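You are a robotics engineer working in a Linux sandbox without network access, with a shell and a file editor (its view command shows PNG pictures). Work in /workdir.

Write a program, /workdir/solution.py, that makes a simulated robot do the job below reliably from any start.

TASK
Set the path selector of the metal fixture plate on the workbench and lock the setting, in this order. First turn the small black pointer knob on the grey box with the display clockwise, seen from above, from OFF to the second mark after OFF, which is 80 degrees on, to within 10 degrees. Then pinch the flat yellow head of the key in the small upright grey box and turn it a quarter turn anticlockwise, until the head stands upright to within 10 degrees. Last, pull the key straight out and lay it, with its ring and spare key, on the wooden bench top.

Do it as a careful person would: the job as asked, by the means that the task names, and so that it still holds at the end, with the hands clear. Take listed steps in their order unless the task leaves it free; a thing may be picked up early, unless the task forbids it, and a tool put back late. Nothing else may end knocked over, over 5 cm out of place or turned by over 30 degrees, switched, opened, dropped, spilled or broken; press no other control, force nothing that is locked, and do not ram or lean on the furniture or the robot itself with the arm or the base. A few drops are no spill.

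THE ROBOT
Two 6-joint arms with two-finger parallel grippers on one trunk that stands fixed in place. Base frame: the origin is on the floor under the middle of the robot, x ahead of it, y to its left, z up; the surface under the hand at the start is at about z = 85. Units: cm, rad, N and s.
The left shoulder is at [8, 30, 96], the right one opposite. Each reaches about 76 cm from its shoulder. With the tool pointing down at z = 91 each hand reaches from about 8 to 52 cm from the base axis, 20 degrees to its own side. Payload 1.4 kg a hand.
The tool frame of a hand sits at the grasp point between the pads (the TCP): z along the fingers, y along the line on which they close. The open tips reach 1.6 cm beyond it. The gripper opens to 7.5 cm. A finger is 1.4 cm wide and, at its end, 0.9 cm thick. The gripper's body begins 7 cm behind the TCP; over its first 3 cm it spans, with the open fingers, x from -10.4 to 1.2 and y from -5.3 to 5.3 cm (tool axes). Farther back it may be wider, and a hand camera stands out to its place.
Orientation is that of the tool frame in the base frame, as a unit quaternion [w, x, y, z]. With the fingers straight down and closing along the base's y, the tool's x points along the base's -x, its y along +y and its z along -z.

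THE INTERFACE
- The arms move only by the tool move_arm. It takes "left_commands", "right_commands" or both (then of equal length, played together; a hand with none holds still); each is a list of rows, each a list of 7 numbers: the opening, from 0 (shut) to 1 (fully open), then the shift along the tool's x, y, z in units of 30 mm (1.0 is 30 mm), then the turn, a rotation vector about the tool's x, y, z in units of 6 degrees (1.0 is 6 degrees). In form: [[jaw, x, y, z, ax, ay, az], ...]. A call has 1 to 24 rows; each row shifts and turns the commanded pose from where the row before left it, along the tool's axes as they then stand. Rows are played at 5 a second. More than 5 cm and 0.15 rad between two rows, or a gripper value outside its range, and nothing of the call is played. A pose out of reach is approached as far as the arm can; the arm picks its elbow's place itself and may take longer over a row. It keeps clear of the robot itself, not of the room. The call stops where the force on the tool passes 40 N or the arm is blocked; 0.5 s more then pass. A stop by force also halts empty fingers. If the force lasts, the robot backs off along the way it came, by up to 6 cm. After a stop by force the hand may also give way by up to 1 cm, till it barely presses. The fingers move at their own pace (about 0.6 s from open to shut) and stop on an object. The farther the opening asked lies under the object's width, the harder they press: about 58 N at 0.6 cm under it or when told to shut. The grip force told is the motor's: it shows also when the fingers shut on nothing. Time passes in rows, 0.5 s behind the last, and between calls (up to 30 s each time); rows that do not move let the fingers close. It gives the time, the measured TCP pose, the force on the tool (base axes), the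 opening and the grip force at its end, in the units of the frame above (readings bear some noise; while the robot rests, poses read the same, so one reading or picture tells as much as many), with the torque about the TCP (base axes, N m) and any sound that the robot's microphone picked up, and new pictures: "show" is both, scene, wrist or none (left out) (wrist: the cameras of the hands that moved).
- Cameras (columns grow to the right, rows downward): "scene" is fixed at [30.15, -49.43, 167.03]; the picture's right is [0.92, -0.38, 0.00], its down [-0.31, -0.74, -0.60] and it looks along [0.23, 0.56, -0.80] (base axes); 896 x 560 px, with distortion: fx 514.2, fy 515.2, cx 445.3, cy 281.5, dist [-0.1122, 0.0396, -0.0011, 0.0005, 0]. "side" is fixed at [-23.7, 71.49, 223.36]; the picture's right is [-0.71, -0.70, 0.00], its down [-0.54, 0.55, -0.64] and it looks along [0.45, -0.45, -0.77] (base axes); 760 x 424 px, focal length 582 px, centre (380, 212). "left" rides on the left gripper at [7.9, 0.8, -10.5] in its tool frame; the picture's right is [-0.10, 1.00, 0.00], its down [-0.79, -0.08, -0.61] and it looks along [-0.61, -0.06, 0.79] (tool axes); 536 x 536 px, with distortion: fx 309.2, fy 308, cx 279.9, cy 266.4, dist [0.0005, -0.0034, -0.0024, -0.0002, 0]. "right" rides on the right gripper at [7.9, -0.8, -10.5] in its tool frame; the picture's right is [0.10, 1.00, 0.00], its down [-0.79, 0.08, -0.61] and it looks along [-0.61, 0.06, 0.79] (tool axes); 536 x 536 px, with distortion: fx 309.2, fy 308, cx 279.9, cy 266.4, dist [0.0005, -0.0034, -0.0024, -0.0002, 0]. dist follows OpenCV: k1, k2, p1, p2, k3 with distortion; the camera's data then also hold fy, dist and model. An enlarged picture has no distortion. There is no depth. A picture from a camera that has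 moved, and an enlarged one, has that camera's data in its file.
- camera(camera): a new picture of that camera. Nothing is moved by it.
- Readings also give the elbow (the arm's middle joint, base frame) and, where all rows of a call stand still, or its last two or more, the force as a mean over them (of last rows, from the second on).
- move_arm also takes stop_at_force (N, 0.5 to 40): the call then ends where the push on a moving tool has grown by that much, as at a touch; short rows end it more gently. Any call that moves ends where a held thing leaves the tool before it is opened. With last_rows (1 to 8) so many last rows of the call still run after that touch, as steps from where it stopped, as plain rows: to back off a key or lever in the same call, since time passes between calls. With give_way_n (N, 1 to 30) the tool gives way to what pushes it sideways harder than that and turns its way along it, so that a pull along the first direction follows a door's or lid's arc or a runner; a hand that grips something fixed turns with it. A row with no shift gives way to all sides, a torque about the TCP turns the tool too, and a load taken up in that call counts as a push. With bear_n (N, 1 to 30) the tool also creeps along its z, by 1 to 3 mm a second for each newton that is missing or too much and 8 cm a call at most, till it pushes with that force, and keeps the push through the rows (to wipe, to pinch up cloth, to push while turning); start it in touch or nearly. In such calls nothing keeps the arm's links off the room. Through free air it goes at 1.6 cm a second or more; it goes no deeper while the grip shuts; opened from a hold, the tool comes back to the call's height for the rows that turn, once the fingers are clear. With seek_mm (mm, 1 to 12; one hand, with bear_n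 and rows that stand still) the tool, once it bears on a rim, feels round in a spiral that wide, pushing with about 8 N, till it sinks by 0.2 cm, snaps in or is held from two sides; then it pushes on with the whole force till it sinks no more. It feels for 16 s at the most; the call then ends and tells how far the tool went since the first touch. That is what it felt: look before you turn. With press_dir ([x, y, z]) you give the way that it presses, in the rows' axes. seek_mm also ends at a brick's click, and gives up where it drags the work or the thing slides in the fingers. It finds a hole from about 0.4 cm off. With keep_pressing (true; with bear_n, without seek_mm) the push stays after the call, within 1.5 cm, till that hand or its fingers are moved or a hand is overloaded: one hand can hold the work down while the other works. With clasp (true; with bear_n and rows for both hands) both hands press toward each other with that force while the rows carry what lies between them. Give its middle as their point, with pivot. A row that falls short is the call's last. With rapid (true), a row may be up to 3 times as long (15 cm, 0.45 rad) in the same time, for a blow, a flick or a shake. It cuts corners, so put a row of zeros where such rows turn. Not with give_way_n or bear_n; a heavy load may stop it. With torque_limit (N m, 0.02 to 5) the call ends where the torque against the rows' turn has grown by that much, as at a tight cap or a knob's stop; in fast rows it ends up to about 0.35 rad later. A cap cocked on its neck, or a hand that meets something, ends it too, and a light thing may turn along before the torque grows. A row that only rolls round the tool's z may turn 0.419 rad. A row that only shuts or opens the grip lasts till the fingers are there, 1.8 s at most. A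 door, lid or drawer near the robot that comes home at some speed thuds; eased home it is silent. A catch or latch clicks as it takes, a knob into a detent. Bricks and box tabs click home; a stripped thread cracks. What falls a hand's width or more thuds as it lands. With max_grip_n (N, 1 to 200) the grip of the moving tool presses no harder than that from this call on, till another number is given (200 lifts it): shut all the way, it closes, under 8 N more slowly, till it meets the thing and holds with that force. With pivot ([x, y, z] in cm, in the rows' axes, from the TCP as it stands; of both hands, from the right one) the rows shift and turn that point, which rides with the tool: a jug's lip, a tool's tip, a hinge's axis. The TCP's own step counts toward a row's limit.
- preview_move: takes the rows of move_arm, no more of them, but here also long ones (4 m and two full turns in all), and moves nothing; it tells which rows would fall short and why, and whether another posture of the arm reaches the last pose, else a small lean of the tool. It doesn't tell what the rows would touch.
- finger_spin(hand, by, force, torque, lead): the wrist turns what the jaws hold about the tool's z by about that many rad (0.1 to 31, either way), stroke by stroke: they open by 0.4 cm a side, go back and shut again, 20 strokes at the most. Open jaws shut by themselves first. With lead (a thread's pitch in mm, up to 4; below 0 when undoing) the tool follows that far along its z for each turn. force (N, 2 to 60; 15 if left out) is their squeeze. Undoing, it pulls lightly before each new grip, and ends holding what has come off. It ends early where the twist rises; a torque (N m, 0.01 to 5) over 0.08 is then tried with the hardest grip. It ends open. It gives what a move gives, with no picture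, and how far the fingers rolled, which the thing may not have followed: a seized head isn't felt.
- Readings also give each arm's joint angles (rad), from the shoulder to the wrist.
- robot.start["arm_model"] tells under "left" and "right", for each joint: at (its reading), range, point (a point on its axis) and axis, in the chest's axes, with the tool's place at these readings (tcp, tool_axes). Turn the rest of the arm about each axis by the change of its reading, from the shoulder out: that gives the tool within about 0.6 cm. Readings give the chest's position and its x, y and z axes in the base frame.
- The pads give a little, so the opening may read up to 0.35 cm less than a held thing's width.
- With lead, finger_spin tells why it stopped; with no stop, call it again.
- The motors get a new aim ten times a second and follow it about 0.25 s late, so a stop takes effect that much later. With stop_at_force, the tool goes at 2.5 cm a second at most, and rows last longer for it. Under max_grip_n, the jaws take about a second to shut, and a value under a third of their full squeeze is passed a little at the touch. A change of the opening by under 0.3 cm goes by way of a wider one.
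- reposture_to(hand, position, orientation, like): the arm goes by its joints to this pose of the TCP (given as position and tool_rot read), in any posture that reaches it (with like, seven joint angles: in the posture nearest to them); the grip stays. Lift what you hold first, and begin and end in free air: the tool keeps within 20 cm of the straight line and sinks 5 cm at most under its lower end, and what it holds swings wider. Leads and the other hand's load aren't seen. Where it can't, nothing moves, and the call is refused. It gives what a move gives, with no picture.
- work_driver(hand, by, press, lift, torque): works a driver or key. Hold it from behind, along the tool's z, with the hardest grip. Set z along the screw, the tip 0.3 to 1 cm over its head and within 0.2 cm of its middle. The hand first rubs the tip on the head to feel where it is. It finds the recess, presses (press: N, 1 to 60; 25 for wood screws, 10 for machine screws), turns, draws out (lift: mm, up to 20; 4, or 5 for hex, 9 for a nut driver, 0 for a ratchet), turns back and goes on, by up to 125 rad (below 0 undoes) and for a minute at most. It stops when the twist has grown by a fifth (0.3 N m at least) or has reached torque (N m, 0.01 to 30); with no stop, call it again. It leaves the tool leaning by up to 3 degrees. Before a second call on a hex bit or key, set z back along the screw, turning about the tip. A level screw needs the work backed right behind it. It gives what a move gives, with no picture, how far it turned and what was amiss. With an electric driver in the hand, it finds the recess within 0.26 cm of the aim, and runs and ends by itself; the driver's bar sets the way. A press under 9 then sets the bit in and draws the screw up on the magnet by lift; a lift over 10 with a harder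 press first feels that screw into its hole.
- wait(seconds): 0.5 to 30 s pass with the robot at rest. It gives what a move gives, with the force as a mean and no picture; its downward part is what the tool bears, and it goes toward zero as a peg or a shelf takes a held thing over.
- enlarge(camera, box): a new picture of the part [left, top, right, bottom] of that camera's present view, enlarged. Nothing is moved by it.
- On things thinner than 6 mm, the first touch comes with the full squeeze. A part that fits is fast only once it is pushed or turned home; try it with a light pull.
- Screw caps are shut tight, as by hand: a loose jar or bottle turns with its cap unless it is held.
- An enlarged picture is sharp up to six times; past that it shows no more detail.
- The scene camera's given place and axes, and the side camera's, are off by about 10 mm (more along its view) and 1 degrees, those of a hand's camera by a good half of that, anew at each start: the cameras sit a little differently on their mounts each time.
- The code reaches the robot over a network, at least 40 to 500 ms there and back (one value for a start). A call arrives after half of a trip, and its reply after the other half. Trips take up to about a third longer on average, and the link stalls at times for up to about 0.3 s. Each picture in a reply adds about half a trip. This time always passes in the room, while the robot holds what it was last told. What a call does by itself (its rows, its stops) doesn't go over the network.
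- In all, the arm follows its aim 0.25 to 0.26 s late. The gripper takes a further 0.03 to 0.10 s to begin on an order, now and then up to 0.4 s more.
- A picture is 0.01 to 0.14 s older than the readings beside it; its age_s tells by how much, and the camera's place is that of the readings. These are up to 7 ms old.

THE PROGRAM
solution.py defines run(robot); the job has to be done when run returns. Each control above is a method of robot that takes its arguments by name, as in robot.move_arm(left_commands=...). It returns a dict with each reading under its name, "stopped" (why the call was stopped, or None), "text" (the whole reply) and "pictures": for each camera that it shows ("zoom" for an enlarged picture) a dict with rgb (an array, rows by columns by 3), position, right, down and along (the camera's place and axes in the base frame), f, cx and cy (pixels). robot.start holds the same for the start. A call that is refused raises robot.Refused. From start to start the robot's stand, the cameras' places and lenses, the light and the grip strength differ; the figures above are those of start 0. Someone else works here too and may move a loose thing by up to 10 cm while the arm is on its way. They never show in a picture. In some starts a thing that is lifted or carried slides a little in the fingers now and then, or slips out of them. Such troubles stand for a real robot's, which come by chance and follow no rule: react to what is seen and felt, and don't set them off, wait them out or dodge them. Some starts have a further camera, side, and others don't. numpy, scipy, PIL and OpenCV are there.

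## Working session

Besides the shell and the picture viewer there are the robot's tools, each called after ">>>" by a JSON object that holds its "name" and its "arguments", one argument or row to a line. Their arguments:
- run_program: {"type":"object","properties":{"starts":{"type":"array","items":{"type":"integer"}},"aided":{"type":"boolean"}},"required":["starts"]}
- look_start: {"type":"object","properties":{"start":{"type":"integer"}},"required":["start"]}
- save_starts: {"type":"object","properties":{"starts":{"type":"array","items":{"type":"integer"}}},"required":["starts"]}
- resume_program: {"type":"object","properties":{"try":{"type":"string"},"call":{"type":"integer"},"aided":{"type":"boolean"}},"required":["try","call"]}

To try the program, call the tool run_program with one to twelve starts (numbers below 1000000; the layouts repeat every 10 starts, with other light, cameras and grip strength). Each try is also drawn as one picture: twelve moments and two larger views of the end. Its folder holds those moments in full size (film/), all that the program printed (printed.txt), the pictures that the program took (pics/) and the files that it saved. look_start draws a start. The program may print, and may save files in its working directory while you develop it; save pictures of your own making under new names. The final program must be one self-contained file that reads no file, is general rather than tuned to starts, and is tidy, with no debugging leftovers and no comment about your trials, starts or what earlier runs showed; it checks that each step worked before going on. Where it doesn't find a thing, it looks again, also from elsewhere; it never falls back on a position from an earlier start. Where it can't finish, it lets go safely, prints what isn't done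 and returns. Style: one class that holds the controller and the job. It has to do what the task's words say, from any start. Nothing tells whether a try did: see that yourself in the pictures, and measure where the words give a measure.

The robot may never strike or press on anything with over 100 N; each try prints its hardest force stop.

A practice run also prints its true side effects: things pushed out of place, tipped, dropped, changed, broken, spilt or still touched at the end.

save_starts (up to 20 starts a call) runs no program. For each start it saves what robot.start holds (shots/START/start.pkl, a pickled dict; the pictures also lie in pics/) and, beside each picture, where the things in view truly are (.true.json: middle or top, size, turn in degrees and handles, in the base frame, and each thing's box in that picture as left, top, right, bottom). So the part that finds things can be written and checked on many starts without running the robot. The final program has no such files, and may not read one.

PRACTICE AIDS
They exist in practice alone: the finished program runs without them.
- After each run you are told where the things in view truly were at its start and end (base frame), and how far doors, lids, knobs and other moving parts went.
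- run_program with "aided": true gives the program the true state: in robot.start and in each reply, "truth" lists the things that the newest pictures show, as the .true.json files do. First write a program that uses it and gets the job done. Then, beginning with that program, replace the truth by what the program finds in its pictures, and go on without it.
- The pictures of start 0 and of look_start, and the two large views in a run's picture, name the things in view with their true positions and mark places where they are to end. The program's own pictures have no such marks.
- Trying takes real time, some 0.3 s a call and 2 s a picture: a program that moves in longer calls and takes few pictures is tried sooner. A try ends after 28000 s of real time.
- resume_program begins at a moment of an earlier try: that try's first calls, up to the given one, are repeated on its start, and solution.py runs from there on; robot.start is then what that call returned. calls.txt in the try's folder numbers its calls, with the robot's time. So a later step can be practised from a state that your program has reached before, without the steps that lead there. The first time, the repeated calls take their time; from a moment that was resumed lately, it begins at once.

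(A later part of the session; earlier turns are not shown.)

View /tmp/m0.png

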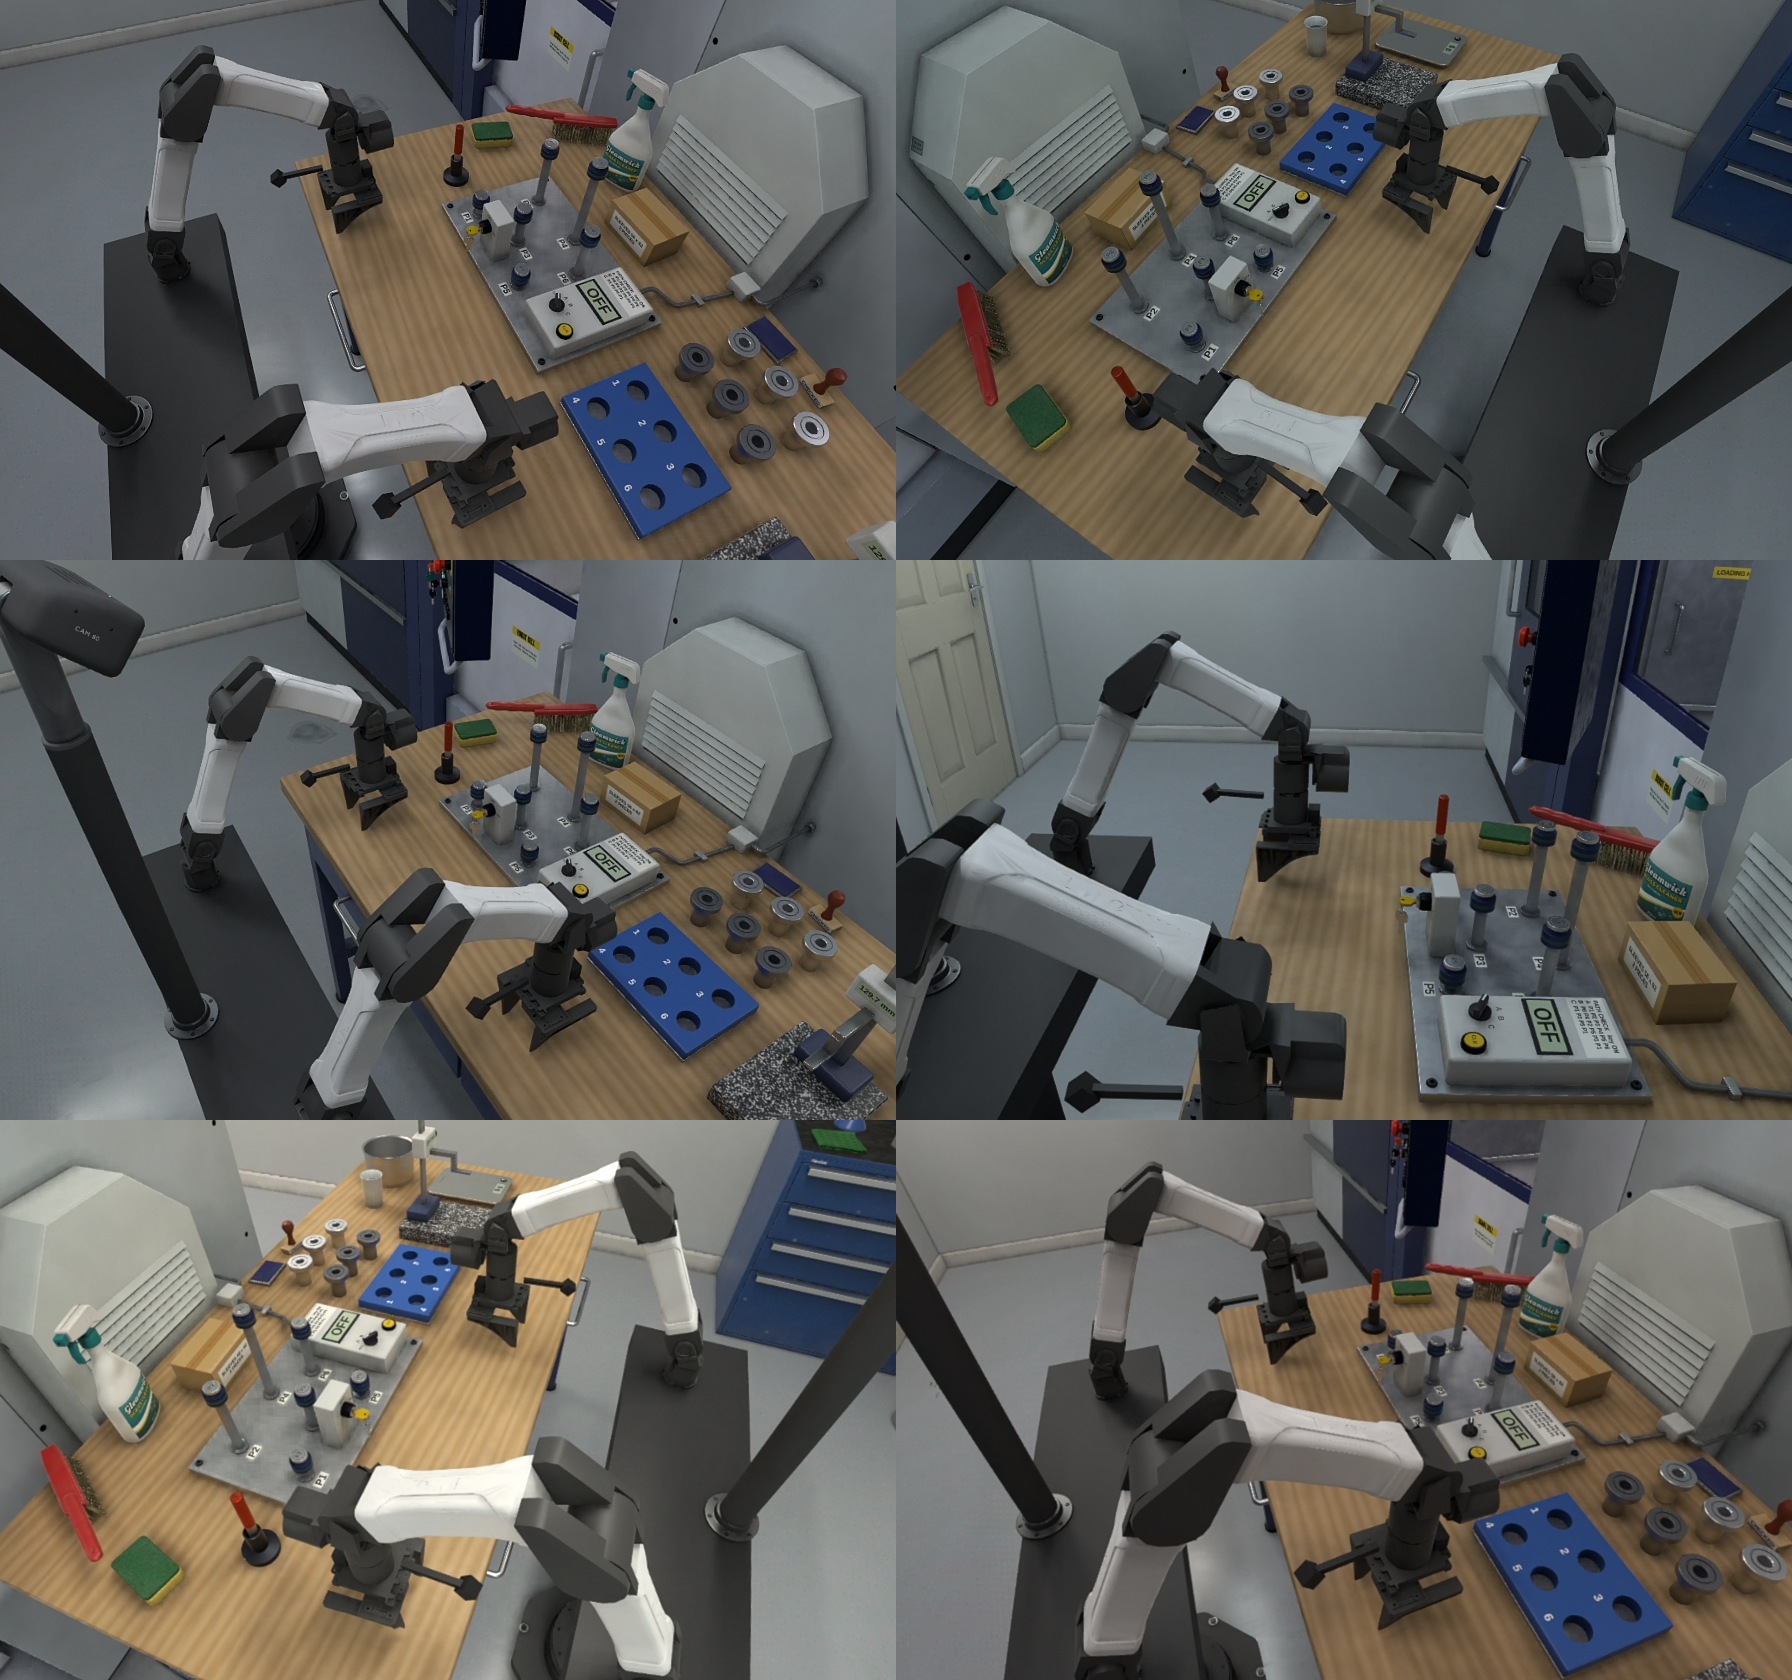

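View /tmp/m1.png

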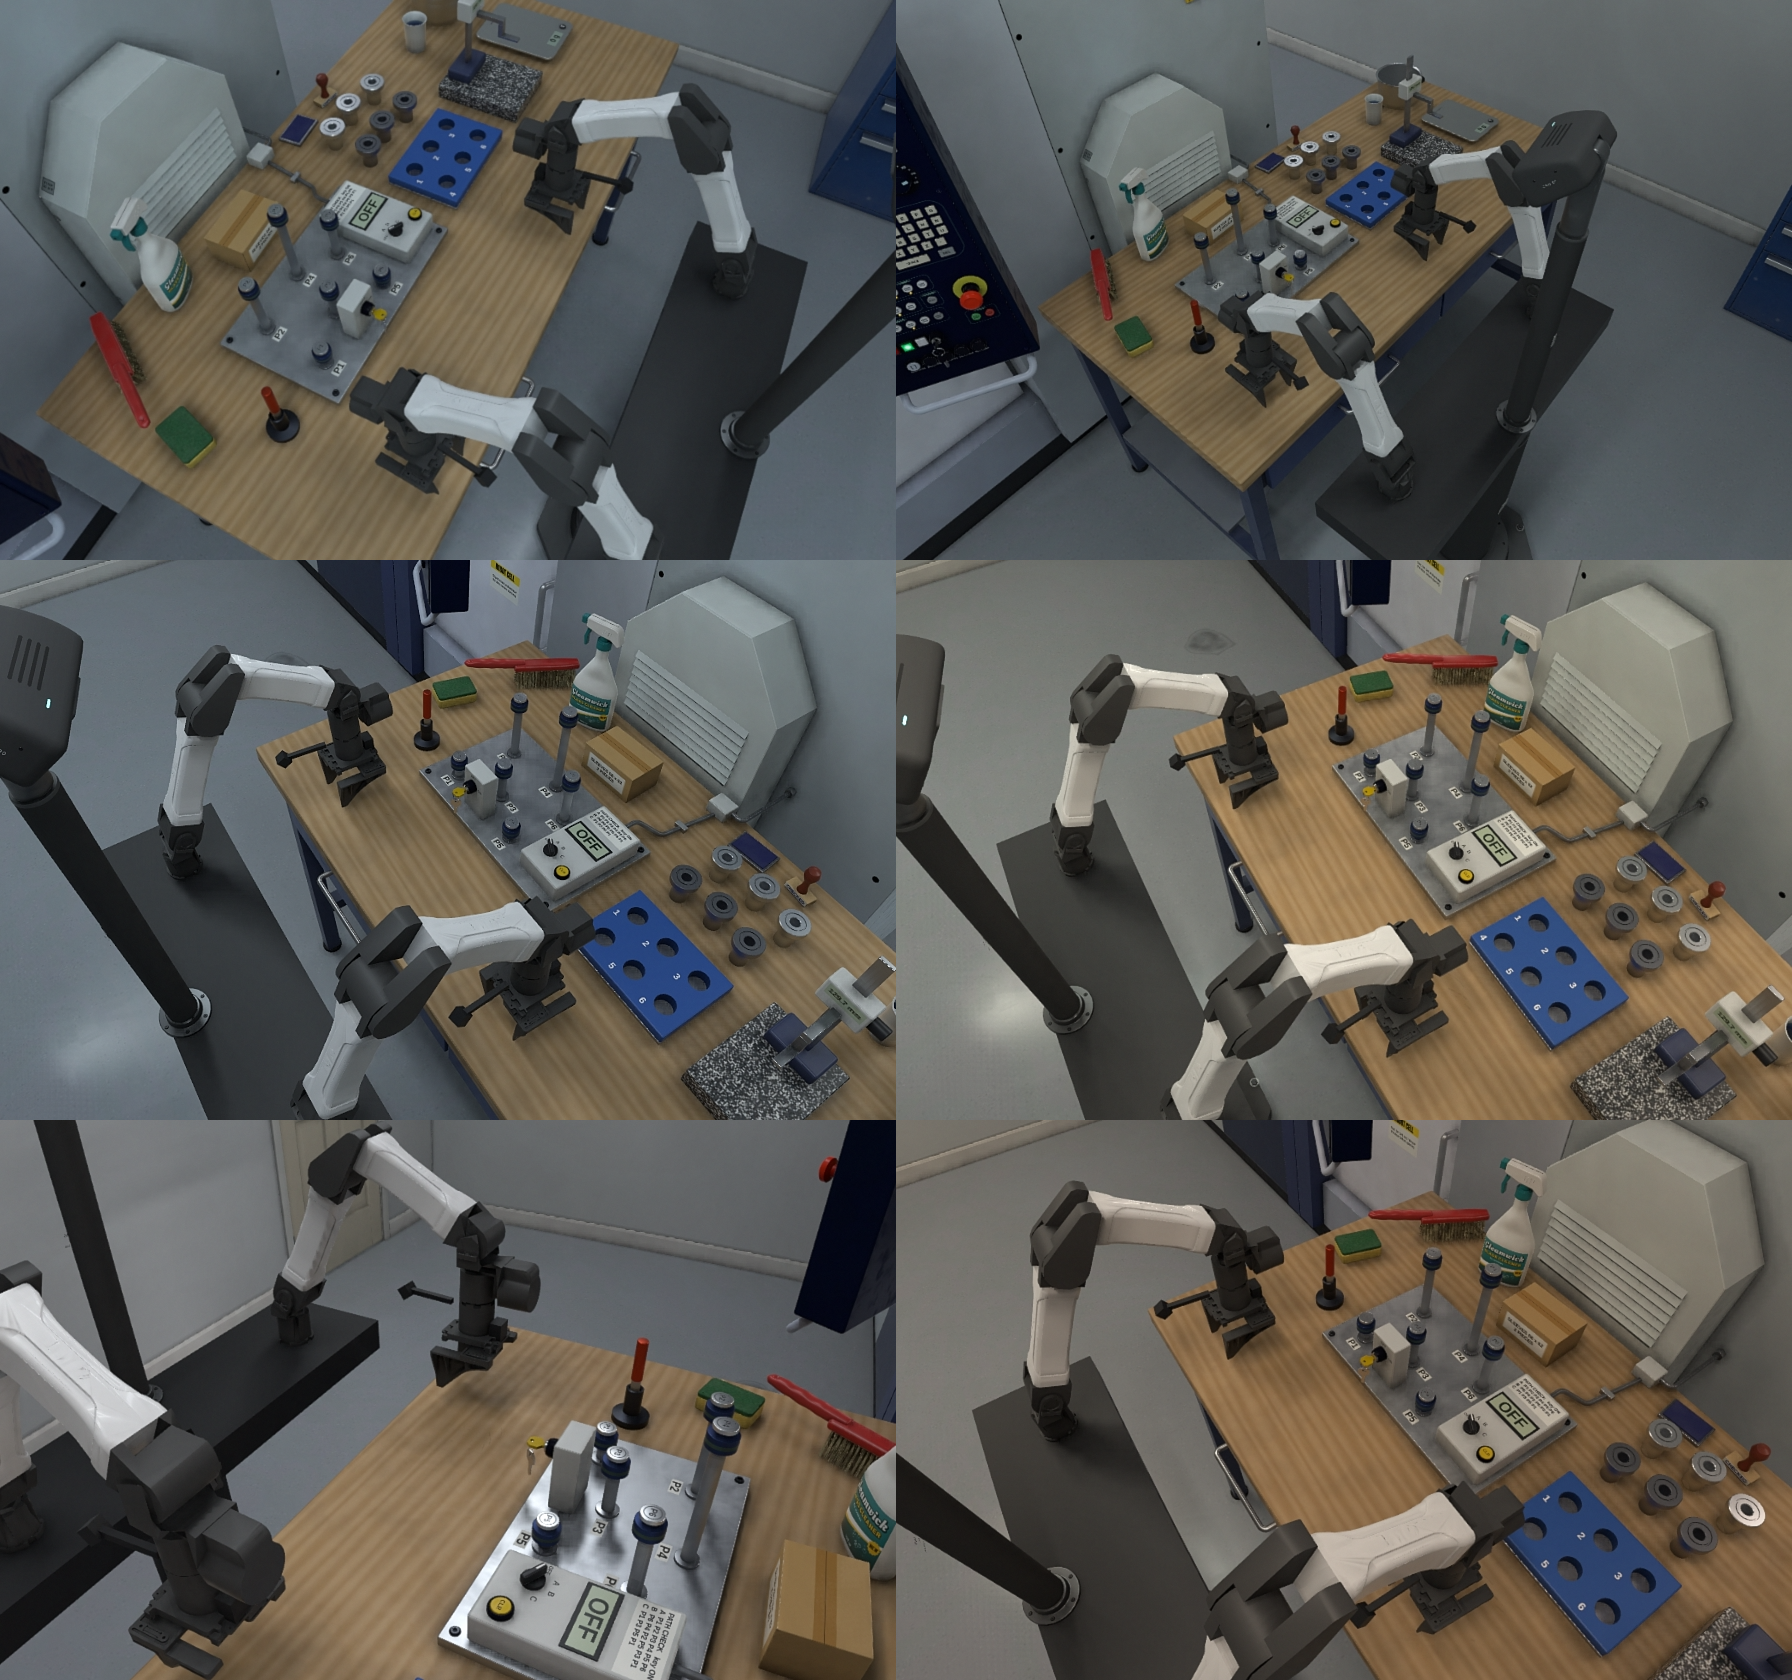

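```bash
mkdir -p /workdir/dev; cd /workdir/dev; cat > kin.py <<'EOF'
import numpy as np, pickle
from scipy.spatial.transform import Rotation as Rot
from scipy.optimize import least_squares
S=pickle.load(open('/workdir/shots/0/start.pkl','rb'))
def fk(hand,q,S=S,pts=False):
    m=S['arm_model'][hand]
    R=np.eye(3); t=np.zeros(3); P=[]
    for i in range(7):
        a=np.array(m['axis'][i]); p=np.array(m['point'][i])
        P.append(R@p+t)
        if not a.any(): continue
        r=Rot.from_rotvec(a/np.linalg.norm(a)*(q[i]-m['at'][i])).as_matrix()
        t=t+R@(p-r@p); R=R@r
    c=np.array(S['chest position'])
    T=np.array(m['tool_axes']).T
    if pts: return np.array(P)+c
    return R@np.array(m['tcp'])+t+c, R@T
def ik(hand,p,R,q0=None):
    m=S['arm_model'][hand]; idx=[0,1,3,4,5,6]
    rg=np.array(m['range'])[idx]
    q0=np.array(m['at'] if q0 is None else q0)
    def f(x):
        q=np.zeros(7); q[idx]=x
        pp,RR=fk(hand,q)
        return np.r_[pp-p,20*Rot.from_matrix(RR@R.T).as_rotvec()]
    r=least_squares(f,np.clip(q0[idx],rg[:,0]+1e-3,rg[:,1]-1e-3),bounds=(rg[:,0],rg[:,1]))
    q=np.zeros(7); q[idx]=r.x
    return q,np.linalg.norm(r.fun)
def tool(head,dip,roll=0):
    # heading, dip below the horizontal, roll about z (deg)
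    R0=np.array([[0,0,1],[0,1,0],[-1,0,0]],float)
    return Rot.from_euler('ZY',[head,dip],degrees=True).as_matrix()@R0@Rot.from_euler('z',roll,degrees=True).as_matrix()
if __name__=='__main__':
    np.set_printoptions(precision=2,suppress=True,linewidth=150)
    for kp in ([70.5,-8.5,92.4],[65.5,-13.5,92.4]):
      for dip in (10,20,30,40,50):
        out=[]
        for h in (70,60,50,40,30,20,10,0,-10,-20,-30):
            q,e=ik('right',np.array(kp),tool(h,dip))
            out.append('%5.2f'%q[3] if e<0.05 else ' x%3.1f'%e)
        print(kp,dip,' '.join(out))
    for kp in ([62.6,11,94.1],[57.6,6,94.1]):
      for hand in ('left','right'):
       for al in (0,15,30,45):
        print(kp,hand,al)
        for ang in (90,45,0):
            R=Rot.from_euler('x',ang,degrees=True).as_matrix()@tool(0,al)
            q,e=ik(hand,np.array(kp),R)
            print('    ',ang,q,'%.2f'%e)
EOF
python3 kin.py
```

```text
[70.5, -8.5, 92.4] 10  0.54  0.94  1.15  1.28  1.36  1.39  1.37  1.31  1.20  1.02  0.71
[70.5, -8.5, 92.4] 20  x1.2  0.61  0.92  1.08  1.17  1.20  1.19  1.12  0.98  0.74  x0.6
[70.5, -8.5, 92.4] 30  x2.8  x1.3  0.30  0.72  0.85  0.89  0.87  0.77  0.53  x0.8  x2.3
[70.5, -8.5, 92.4] 40  x4.4  x3.2  x2.2  x1.4  x0.9  x0.7  x0.8  x1.2  x1.9  x2.8  x4.0
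[70.5, -8.5, 92.4] 50  x6.1  x5.2  x4.4  x3.8  x3.4  x3.3  x3.4  x3.7  x4.2  x4.9  x5.8
[65.5, -13.5, 92.4] 10  1.18  1.40  1.56  1.67  1.74  1.77  1.77  1.73  1.66  1.54  1.39
[65.5, -13.5, 92.4] 20  0.93  1.22  1.40  1.52  1.59  1.63  1.63  1.59  1.51  1.39  1.20
[65.5, -13.5, 92.4] 30  0.48  0.95  1.17  1.30  1.38  1.42  1.41  1.37  1.29  1.15  0.92
[65.5, -13.5, 92.4] 40  x1.3  0.43  0.81  0.98  1.07  1.12  1.11  1.07  0.97  0.79  0.28
[65.5, -13.5, 92.4] 50  x2.8  x1.7  x0.9  x0.2  0.49  0.59  0.58  0.48  x0.2  x0.9  x1.8
[62.6, 11, 94.1] left 0
     90 [ 0.53  0.87  0.    1.79 -1.09  2.1  -1.57] 0.00
     45 [ 0.51  0.77  0.    1.82 -1.02  2.08 -0.79] 0.00
     0 [ 0.44  0.7   0.    1.9  -1.02  2.01 -0.  ] 0.00
[62.6, 11, 94.1] left 15
     90 [ 0.58  0.97  0.    1.57 -0.97  2.42 -1.57] 0.00
     45 [ 0.54  0.75  0.    1.62 -0.55  2.28 -0.64] 0.00
     0 [ 0.43  0.61  0.    1.74 -0.49  1.98  0.12] 0.00
[62.6, 11, 94.1] left 30
     90 [ 0.61  1.11  0.    1.28 -0.81  2.71 -1.57] 0.00
     45 [ 0.56  0.85  0.    1.24  0.06  2.43 -0.4 ] 0.00
     0 [0.4  0.64 0.   1.45 0.04 1.92 0.21] 0.00
[62.6, 11, 94.1] left 45
     90 [ 0.62  1.32  0.    0.84 -0.59  2.97 -1.57] 0.00
     45 [ 0.55  1.29  0.    0.24  0.99  2.49 -0.11] 0.36
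     0 [0.38 0.82 0.   0.98 0.6  1.83 0.27] 0.00
[62.6, 11, 94.1] right 0
     90 [ 0.74  1.11  0.    1.28 -0.81  2.31  1.57] 0.00
     45 [ 0.76  1.07  0.    1.21 -0.71  2.33  0.79] 0.00
     0 [ 0.8   1.15  0.    1.   -0.58  2.37 -0.  ] 0.00
[62.6, 11, 94.1] right 15
     90 [ 0.66  1.06  0.    1.38 -0.87  1.97  1.57] 0.00
     45 [ 0.7   0.97  0.    1.22 -0.41  2.07  0.9 ] 0.00
     0 [0.78 1.17 0.   0.68 0.08 2.32 0.25] 0.00
[62.6, 11, 94.1] right 30
     90 [ 0.58  1.06  0.    1.37 -0.86  1.62  1.57] 0.00
     45 [ 0.63  0.96  0.    1.09 -0.11  1.8   0.94] 0.00
     0 [0.74 1.31 0.   0.24 0.6  2.18 0.39] 1.99
[62.6, 11, 94.1] right 45
     90 [ 0.5   1.12  0.    1.25 -0.8   1.28  1.57] 0.00
     45 [0.57 1.07 0.   0.75 0.27 1.53 0.93] 0.00
     0 [0.7  1.27 0.   0.24 0.76 2.02 0.47] 5.12
[57.6, 6, 94.1] left 0
     90 [ 0.68  0.84  0.    1.86 -1.13  2.25 -1.57] 0.00
     45 [ 0.66  0.73  0.    1.9  -1.06  2.23 -0.79] 0.00
     0 [ 0.6   0.65  0.    1.99 -1.07  2.17 -0.  ] 0.00
[57.6, 6, 94.1] left 15
     90 [ 0.73  0.94  0.    1.63 -1.    2.56 -1.57] 0.00
     45 [ 0.69  0.71  0.    1.68 -0.54  2.42 -0.59] 0.00
     0 [ 0.58  0.54  0.    1.85 -0.51  2.13  0.17] 0.00
[57.6, 6, 94.1] left 30
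     90 [ 0.74  1.08  0.    1.34 -0.85  2.84 -1.57] 0.00
     45 [ 0.69  0.81  0.    1.28  0.15  2.54 -0.27] 0.00
     0 [0.55 0.56 0.   1.57 0.03 2.04 0.3 ] 0.00
[57.6, 6, 94.1] left 45
     90 [ 0.74  1.27  0.    0.93 -0.64  3.09 -1.57] 0.00
     45 [0.68 1.27 0.   0.24 1.16 2.55 0.08] 0.32
     0 [0.51 0.71 0.   1.17 0.55 1.92 0.38] 0.00
[57.6, 6, 94.1] right 0
     90 [ 0.73  0.89  0.    1.74 -1.06  2.31  1.57] 0.00
     45 [ 0.75  0.83  0.    1.69 -0.96  2.33  0.79] 0.00
     0 [ 0.8   0.87  0.    1.56 -0.85  2.37 -0.  ] 0.00
[57.6, 6, 94.1] right 15
     90 [ 0.64  0.86  0.    1.81 -1.1   1.95  1.57] 0.00
     45 [ 0.68  0.71  0.    1.7  -0.63  2.06  0.9 ] 0.00
     0 [ 0.78  0.8   0.    1.38 -0.25  2.31  0.25] 0.00
[57.6, 6, 94.1] right 30
     90 [ 0.54  0.87  0.    1.8  -1.09  1.59  1.57] 0.00
     45 [ 0.61  0.68  0.    1.6  -0.33  1.78  0.94] 0.00
     0 [0.74 0.88 0.   1.01 0.34 2.19 0.43] 0.00
[57.6, 6, 94.1] right 45
     90 [ 0.46  0.91  0.    1.7  -1.04  1.24  1.57] 0.00
     45 [ 0.54  0.72  0.    1.39 -0.02  1.5   0.92] 0.00
     0 [0.7  1.21 0.   0.24 1.   2.04 0.52] 0.86
```

```bash
cd /workdir; cat > solution.py <<'EOF'
import numpy as np
def run(robot):
    t=robot.start['truth']
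    print(type(t), t if not isinstance(t,list) else t[:3])
    things=t if isinstance(t,list) else t['things']
    import cv2
    P=robot.start['pictures']['scene']
    def proj(p):
        R=np.array([P['right'],P['down'],P['along']]); c=R@(np.array(p)-P['position'])
        K=np.array([[P['f'],0,P['cx']],[0,P.get('fy',P['f']),P['cy']],[0,0,1]])
        return cv2.projectPoints(c[None],np.zeros(3),np.zeros(3),K,np.array(P.get('dist',np.zeros(5))))[0].ravel()
    for x in things:
        if x['name'] in('path selector','fixture key'):
            u=proj(x['centre'])
            r=robot.enlarge(camera='scene',box=[int(u[0]-55),int(u[1]-40),int(u[0]+55),int(u[1]+40)])
            z=r['pictures']['zoom']
            print({k:(v.shape if k=='rgb' else v) for k,v in z.items()}); print(r['text']); print(r.keys())
EOF
```

```text
(no output)
```

>>> {"name": "run_program", "arguments": {
  "starts": [10,14],
  "aided": true
}}

```text
start 10: the program ran to its end; ended at 1 s after 2 calls; force stops 0; side effects: none; picture: runs/002_start10/film.png
truly, at the start (base frame, cm): path selector middle [70.5, -8.5, 91.9], turned to 0.0 degrees (shut 0.0, open 120.0); fixture key switch middle [65.1, 11.0, 94.1], turned to 90.0 degrees (shut 0.0, open 90.0); plain spare fixture key middle [62.1, 11.1, 90.9], turned to 0.0 degrees (shut 0.0, open 80.0); fixture key ring middle [62.1, 11.0, 93.0], turned to 88.7 degrees (shut 0.0, open 360.0); fixture key middle [63.7, 11.0, 94.1], turned -3.0 degrees; left bench drawer middle [56.3, 11.7, 70.3], slid to 0.0 (shut 0.0, open 40.0); pointer stand middle [70.0, 35.0, 88.0], turned -90.0 degrees; teach pointer middle [70.0, 34.7, 92.6], turned -90.0 degrees; touch pad one middle [69.5, 21.0, 92.1], slid to -0.0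 (shut 0.0, open 0.5); parts pallet middle [72.5, -35.0, 86.5], turned -90.0 degrees; path clear button middle [69.0, -13.8, 91.6], slid to -0.0 (shut 0.0, open 0.4); right bench drawer middle [56.3, -57.8, 70.3], slid to 0.0 (shut 0.0, open 40.0); touch pad three middle [73.5, 11.0, 96.1], slid to -0.0 (shut 0.0, open 0.5); touch pad five middle [68.5, 1.0, 91.1], slid to -0.0 (shut 0.0, open 0.5)
truly, at the end (base frame, cm): path selector middle [70.5, -8.5, 91.9], turned to 0.0 degrees (shut 0.0, open 120.0); fixture key switch middle [65.1, 11.0, 94.1], turned to 90.0 degrees (shut 0.0, open 90.0); plain spare fixture key middle [62.1, 11.1, 90.9], turned to 0.0 degrees (shut 0.0, open 80.0); fixture key ring middle [62.1, 11.0, 93.0], turned to 88.7 degrees (shut 0.0, open 360.0); fixture key middle [63.7, 11.0, 94.1], turned -3.0 degrees; left bench drawer middle [56.3, 11.7, 70.3], slid to 0.0 (shut 0.0, open 40.0); pointer stand middle [70.0, 35.0, 88.0], turned -90.0 degrees; teach pointer middle [70.0, 34.7, 92.6], turned -90.0 degrees; touch pad one middle [69.5, 21.0, 92.1], slid to -0.0 (shut 0.0, open 0.5); parts pallet middle [72.5, -35.0, 86.5], turned -90.0 degrees; path clear button middle [69.0, -13.8, 91.6], slid to -0.0 (shut 0.0, open 0.4); right bench drawer middle [56.3, -57.8, 70.3], slid to 0.0 (shut 0.0, open 40.0); touch pad three middle [73.5, 11.0, 96.1], slid to -0.0 (shut 0.0, open 0.5); touch pad five middle [68.5, 1.0, 91.1], slid to -0.0 (shut 0.0, open 0.5)
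truly, parts that move: path selector turns from 0 (shut) to 120 (open) degrees: 0 at the start, 0 to 0 on the way, 0 at the end; fixture key switch turns from 0 (shut) to 90 (open) degrees: 90 at the start, 90 to 90 on the way, 90 at the end; plain spare fixture key turns from 0 (shut) to 80 (open) degrees: 0 at the start, 0 to 0 on the way, 0 at the end; fixture key ring turns from 0 (shut) to 360 (open) degrees: 88.7 at the start, 88.7 to 88.7 on the way, 88.7 at the end; left bench drawer slides from 0 (shut) to 400 (open) mm: 0 at the start, 0 to 0 on the way, 0 at the end; touch pad one slides from 0 (shut) to 5 (open) mm: -0 at the start, -0 to -0 on the way, -0 at the end; path clear button slides from 0 (shut) to 4 (open) mm: -0 at the start, -0 to -0 on the way, -0 at the end; right bench drawer slides from 0 (shut) to 400 (open) mm: 0 at the start, 0 to 0 on the way, 0 at the end
<class 'list'> [{'name': 'path selector', 'centre': [70.5, -8.5, 91.9], 'handles': [[70.5, -8.5, 92.4]], 'moves': 'turns', 'axis': [0.0, 0.0, -1.0], 'pivot': [70.5, -8.5, 91.1], 'now': 0.0, 'shut_open': [0.0, 120.0]}, {'name': 'fixture key switch', 'centre': [65.1, 11.0, 94.1], 'moves': 'turns', 'axis': [1.0, 0.0, 0.0], 'pivot': [66.1, 11.0, 94.1], 'now': 90.0, 'shut_open': [0.0, 90.0]}, {'name': 'plain spare fixture key', 'centre': [62.1, 11.1, 90.9], 'moves': 'turns', 'axis': [0.0, -1.0, -0.02], 'pivot': [62.1, 11.0, 91.9], 'now': 0.0, 'shut_open': [0.0, 80.0]}]
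{'position': array([ 85.88, -57.62, 149.91]), 'right': array([0.88 , 0.475, 0.   ]), 'down': array([ 0.2665, -0.4937, -0.8278]), 'along': array([-0.3932,  0.7284, -0.5611]), 'f': 4626.5, 'cx': -163.1, 'cy': -944.4, 'age_s': 0.025, 'rgb': (563, 896, 3)}
6.79 times; it has an f, cx and cy of its own
dict_keys(['stopped', 'text', '6.79 times; it has an f, cx and cy of its own', 'truth', 'pictures'])
{'position': array([ 85.88, -57.62, 149.91]), 'right': array([0.88 , 0.475, 0.   ]), 'down': array([ 0.2665, -0.4937, -0.8278]), 'along': array([-0.3932,  0.7284, -0.5611]), 'f': 4759.7, 'cx': -239.0, 'cy': -52.3, 'age_s': 0.052, 'rgb': (563, 896, 3)}
6.99 times; it has an f, cx and cy of its own
dict_keys(['stopped', 'text', '6.99 times; it has an f, cx and cy of its own', 'truth', 'pictures'])

start 14: the program ran to its end; ended at 1 s after 2 calls; force stops 0; side effects: none; picture: runs/002_start14/film.png
truly, at the start (base frame, cm): path selector middle [65.5, -13.5, 91.9], turned to 0.0 degrees (shut 0.0, open 120.0); fixture key switch middle [60.1, 6.0, 94.1], turned to 90.0 degrees (shut 0.0, open 90.0); pointer stand middle [65.0, 30.0, 88.0], turned -90.0 degrees; teach pointer middle [65.0, 29.7, 92.6], turned -90.0 degrees; path clear button middle [64.0, -18.8, 91.6], slid to -0.0 (shut 0.0, open 0.4); touch pad one middle [64.5, 16.0, 92.1], slid to -0.0 (shut 0.0, open 0.5); parts pallet middle [67.5, -40.0, 86.5], turned -90.0 degrees; plain spare fixture key middle [57.1, 6.1, 90.9], turned to 0.0 degrees (shut 0.0, open 80.0); fixture key ring middle [57.1, 6.0, 93.0], turned to 88.7 degrees (shut 0.0, open 360.0); fixture key middle [58.7, 6.0, 94.1], turned -3.0 degrees; left bench drawer middle [51.3, 6.7, 70.3], slid to 0.0 (shut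 0.0, open 40.0); touch pad five middle [63.5, -4.0, 91.1], slid to -0.0 (shut 0.0, open 0.5); touch pad three middle [68.5, 6.0, 96.1], slid to -0.0 (shut 0.0, open 0.5); right bench drawer middle [51.3, -62.8, 70.3], slid to 0.0 (shut 0.0, open 40.0); sponge middle [79.0, 40.0, 86.6]; dull sleeve middle [83.0, -32.0, 88.1], turned -90.0 degrees
truly, at the end (base frame, cm): path selector middle [65.5, -13.5, 91.9], turned to 0.0 degrees (shut 0.0, open 120.0); fixture key switch middle [60.1, 6.0, 94.1], turned to 90.0 degrees (shut 0.0, open 90.0); pointer stand middle [65.0, 30.0, 88.0], turned -90.0 degrees; teach pointer middle [65.0, 29.7, 92.6], turned -90.0 degrees; path clear button middle [64.0, -18.8, 91.6], slid to -0.0 (shut 0.0, open 0.4); touch pad one middle [64.5, 16.0, 92.1], slid to -0.0 (shut 0.0, open 0.5); parts pallet middle [67.5, -40.0, 86.5], turned -90.0 degrees; plain spare fixture key middle [57.1, 6.1, 90.9], turned to 0.0 degrees (shut 0.0, open 80.0); fixture key ring middle [57.1, 6.0, 93.0], turned to 88.7 degrees (shut 0.0, open 360.0); fixture key middle [58.7, 6.0, 94.1], turned -3.0 degrees; left bench drawer middle [51.3, 6.7, 70.3], slid to 0.0 (shut 0.0, open 40.0); touch pad five middle [63.5, -4.0, 91.1], slid to -0.0 (shut 0.0, open 0.5); touch pad three middle [68.5, 6.0, 96.1], slid to -0.0 (shut 0.0, open 0.5); right bench drawer middle [51.3, -62.8, 70.3], slid to 0.0 (shut 0.0, open 40.0); sponge middle [79.0, 40.0, 86.6]; dull sleeve middle [83.0, -32.0, 88.1], turned -90.0 degrees
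truly, parts that move: path selector turns from 0 (shut) to 120 (open) degrees: 0 at the start, 0 to 0 on the way, 0 at the end; fixture key switch turns from 0 (shut) to 90 (open) degrees: 90 at the start, 90 to 90 on the way, 90 at the end; path clear button slides from 0 (shut) to 4 (open) mm: -0 at the start, -0 to -0 on the way, -0 at the end; touch pad one slides from 0 (shut) to 5 (open) mm: -0 at the start, -0 to -0 on the way, -0 at the end; plain spare fixture key turns from 0 (shut) to 80 (open) degrees: 0 at the start, 0 to 0 on the way, 0 at the end; fixture key ring turns from 0 (shut) to 360 (open) degrees: 88.7 at the start, 88.7 to 88.7 on the way, 88.7 at the end; left bench drawer slides from 0 (shut) to 400 (open) mm: 0 at the start, 0 to 0 on the way, 0 at the end; touch pad five slides from 0 (shut) to 5 (open) mm: -0 at the start, -0 to -0 on the way, -0 at the end
<class 'list'> [{'name': 'path selector', 'centre': [65.5, -13.5, 91.9], 'handles': [[65.5, -13.5, 92.4]], 'moves': 'turns', 'axis': [0.0, 0.0, -1.0], 'pivot': [65.5, -13.5, 91.1], 'now': 0.0, 'shut_open': [0.0, 120.0]}, {'name': 'fixture key switch', 'centre': [60.1, 6.0, 94.1], 'moves': 'turns', 'axis': [1.0, 0.0, 0.0], 'pivot': [61.1, 6.0, 94.1], 'now': 90.0, 'shut_open': [0.0, 90.0]}, {'name': 'pointer stand', 'centre': [65.0, 30.0, 88.0], 'size': [6.0, 6.0, 6.0], 'yaw': -90.0, 'tilt': 0, 'foot_top_z': [85.0, 91.0]}]
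{'position': array([ 13.97, -42.46, 166.13]), 'right': array([ 0.7872, -0.6166,  0.    ]), 'down': array([-0.418 , -0.5337, -0.7351]), 'along': array([ 0.4533,  0.5787, -0.6779]), 'f': 4636.1, 'cx': -716.8, 'cy': -618.3, 'age_s': 0.04, 'rgb': (563, 896, 3)}
6.81 times; it has an f, cx and cy of its own
dict_keys(['stopped', 'text', '6.81 times; it has an f, cx and cy of its own', 'truth', 'pictures'])
{'position': array([ 13.97, -42.46, 166.13]), 'right': array([ 0.7872, -0.6166,  0.    ]), 'down': array([-0.418 , -0.5337, -0.7351]), 'along': array([ 0.4533,  0.5787, -0.6779]), 'f': 4775.0, 'cx': 189.5, 'cy': -129.6, 'age_s': 0.09, 'rgb': (563, 896, 3)}
7.01 times; it has an f, cx and cy of its own
dict_keys(['stopped', 'text', '7.01 times; it has an f, cx and cy of its own', 'truth', 'pictures'])
```

```bash
cd /workdir; ls runs/002_start10 runs/002_start10/pics; cat > dev/mont.py <<'EOF'
import sys
from PIL import Image
# mont.py out cols width files...
out,cols,w=sys.argv[1],int(sys.argv[2]),int(sys.argv[3]); fs=sys.argv[4:]
ims=[Image.open(f).convert('RGB') for f in fs]
ims=[i.resize((w,int(i.height*w/i.width)),Image.LANCZOS) for i in ims]
h=max(i.height for i in ims); rows=(len(ims)+cols-1)//cols
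W=Image.new('RGB',(w*cols,h*rows))
for k,i in enumerate(ims): W.paste(i,((k%cols)*w,(k//cols)*h))
W.save(out)
EOF
python3 dev/mont.py /tmp/m.png 2 800 runs/002_start10/pics/*zoom*.png runs/002_start14/pics/*zoom*.png
```

```text
runs/002_start10:
calls.txt
film
film.png
pics
printed.txt
solution.py

runs/002_start10/pics:
000_left.json
000_left.png
000_right.json
000_right.png
000_scene.json
000_scene.png
000_side.json
000_side.png
001_zoom.json
001_zoom.png
002_zoom.json
002_zoom.png
```

View /tmp/m.png

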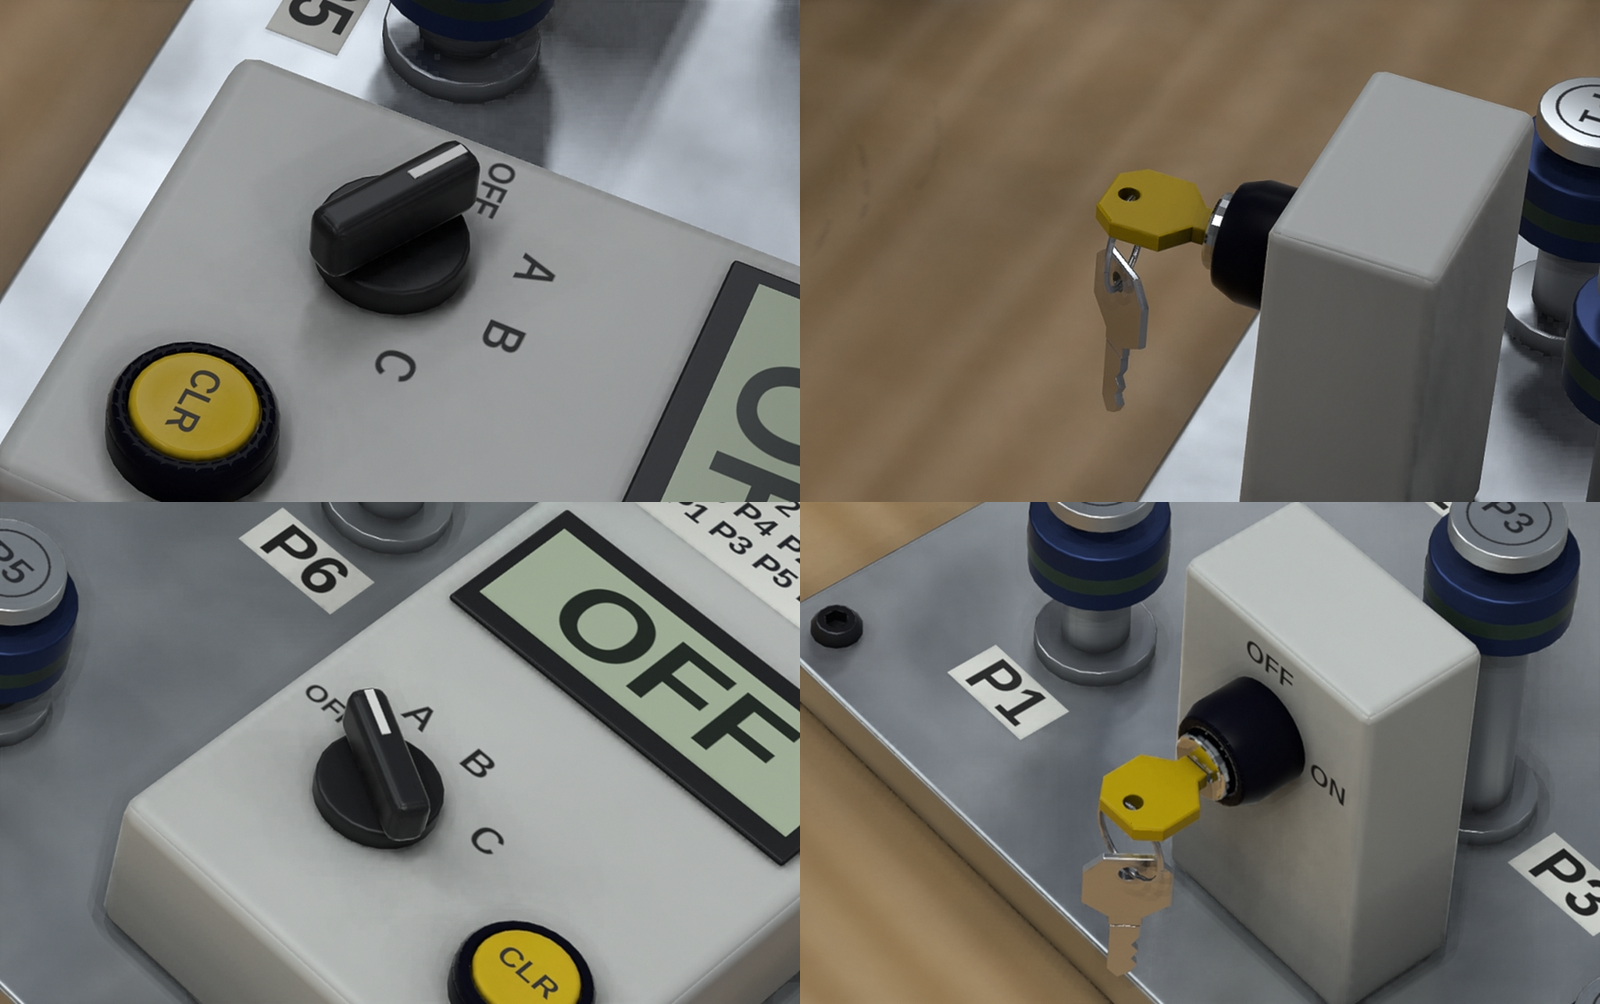

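```bash
cd /workdir; cat > dev/lib.py <<'EOF'
import numpy as np, cv2, pickle
from scipy.spatial.transform import Rotation as Rot, Slerp
np.set_printoptions(precision=2,suppress=True,linewidth=170)
def tool(head,dip,roll=0):
    R0=np.array([[0,0,1],[0,1,0],[-1,0,0]],float)
    return Rot.from_euler('ZY',[head,dip],degrees=True).as_matrix()@R0@Rot.from_euler('z',roll,degrees=True).as_matrix()
def rx(a): return Rot.from_euler('x',a,degrees=True).as_matrix()
def rz(a): return Rot.from_euler('z',a,degrees=True).as_matrix()
def quat(q): return Rot.from_quat([q[1],q[2],q[3],q[0]]).as_matrix()
def rv(R): return np.degrees(Rot.from_matrix(R).as_rotvec())
class Dev:
    def __init__(s,robot,cmd=None):
        s.r=robot; s.last=dict(robot.start); s.log=[]
        s.cmd={h:s.meas(h) for h in('left','right')}
        if cmd: s.cmd.update(cmd)
        s.jaw={h:min(1,s.last[h+'_gripper_width']/7.5) for h in('left','right')}
        s.truth={t['name']:t for t in robot.start.get('truth',[])}
    def meas(s,h): return np.array(s.last[h+'_position'],float),quat(s.last[h+'_tool_rot'])
    def note(s,r,tag=''):
        s.last.update(r)
        for t in r.get('truth',[]) or []: s.truth[t['name']]=t
        s.log.append((tag,dict(r)))
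        return r
    def rows(s,h,poses,jaw,step=2.5,turn=6):
        p,R=s.cmd[h]; out=[]
        for p1,R1 in poses:
            p1=np.array(p1,float)
            w=Rot.from_matrix(R.T@R1).as_rotvec()
            n=int(max(1,np.ceil(np.linalg.norm(p1-p)/step),np.ceil(np.degrees(np.linalg.norm(w))/turn)))
            d=(p1-p)/n
            for k in range(n):
                out.append([jaw,*(R.T@d/3),*(np.degrees(w)/n/6)])
                R=R@Rot.from_rotvec(w/n).as_matrix()
            p,R=p1,R1
        s.cmd[h]=(p,R)
        return [[float(v) for v in r] for r in out]
    def go(s,h,poses,jaw=None,step=2.5,turn=6,hold=0,tag='',**kw):
        if jaw is not None: s.jaw[h]=jaw
        rows=s.rows(h,poses,s.jaw[h],step,turn)+[[s.jaw[h],0,0,0,0,0,0]]*hold
        for k in range(0,len(rows),24):
            r=s.note(s.r.move_arm(**{h+'_commands':rows[k:k+24]},**kw),tag)
            if r['stopped']: print('STOPPED',r['stopped']); break
        s.say(h,tag)
        return r
    def say(s,h,tag=''):
        p,R=s.meas(h); c,C=s.cmd[h]; L=s.last
        snd=[l for l in L['text'].split('\n') if not l.startswith(('left_','right_','time_s','chest'))]
        print(tag,h[0],'t%.1f'%L['time_s'],'p',p,'dp',p-c,'dr',rv(R@C.T).round(1),'F',np.array(L[h+'_ft_force']).round(0),'T',np.array(L[h+'_ft_torque']),'w',L[h+'_gripper_width'],L[h+'_gripper_force'],snd or '')
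    def cam(s,c,tag=''): return s.note(s.r.camera(camera=c),tag)['pictures'][c]
    def zoom(s,c,box,tag=''): return s.note(s.r.enlarge(camera=c,box=[int(v) for v in box]),tag)['pictures']['zoom']
    def zoom_at(s,c,p,half=8,tag=''):
        P=s.r.start['pictures'][c]; u=proj(P,p); k=P['f']*half/np.linalg.norm(np.array(p)-P['position'])
        return s.zoom(c,[u[0]-k*1.6,u[1]-k,u[0]+k*1.6,u[1]+k],tag)
    def save(s,n='log.pkl'): pickle.dump(s.log,open(n,'wb'))
def proj(P,p):
    R=np.array([P['right'],P['down'],P['along']]); c=(np.atleast_2d(np.array(p,float))-P['position'])@R.T
    K=np.array([[P['f'],0,P['cx']],[0,P.get('fy',P['f']),P['cy']],[0,0,1]])
    return cv2.projectPoints(c,np.zeros(3),np.zeros(3),K,np.array(P.get('dist',np.zeros(5)),float))[0].reshape(-1,2).squeeze()
EOF
cat > dev/e1.py <<'EOF'
def run(robot):
    d=Dev(robot)
    key=np.array(d.truth['fixture key ring']['pivot']); knob=np.array(d.truth['path selector']['handles'][0])
    p,R=d.cmd['left']
    d.go('left',[(p+[0,0,10],R),(key+[-12,0,10],tool(0,25))],tag='a')
    print(d.last['text'])
    d.go('left',[],hold=3,tag='a0')
    d.go('left',[],hold=3,tag='a1',show='wrist')
    d.go('left',[(key+[-10,0,6],rx(90)@tool(0,20))],tag='b',jaw=0.4,show='wrist')
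    d.go('left',[(key+[-6,-2,0],rx(90)@tool(0,20))],tag='c',show='both')
    d.go('left',[(key+[-6,-2,0.2],rx(90)@tool(0,20))],tag='c2')
    d.go('left',[(key+[-6,-2,0.4],rx(90)@tool(0,20))],tag='c3')
    d.go('left',[(key+[-6,-2,0.6],rx(90)@tool(0,20))],tag='c4')
    d.go('left',[(key+[-6,-2,0.8],rx(90)@tool(0,20))],tag='c5')
    d.go('left',[(key+[-6,-2,1.0],rx(90)@tool(0,20))],tag='c6')
    d.go('left',[(key+[-6,-2,0.5],rx(90)@tool(0,20))],tag='c7')
    d.go('left',[(key+[-6,-2,0.0],rx(90)@tool(0,20))],tag='c8')
    d.go('left',[(key+[-12,0,10],tool(0,25)),(np.array([45,30,105]),tool(0,25))],tag='d')
    p,R=d.cmd['right']
    d.go('right',[(p+[0,0,10],R),(knob+[-8,-6,12],tool(30,25))],tag='e',show='wrist')
    d.go('right',[(knob+[-2,-3,5],tool(55,20))],tag='f',jaw=0.4,show='both')
    print(d.last['right_joint angles'])
    d.zoom_at('scene',knob+[-5,-5,2],14)
    d.save()
EOF
cat dev/lib.py dev/e1.py > solution.py
```

```text
(no output)
```

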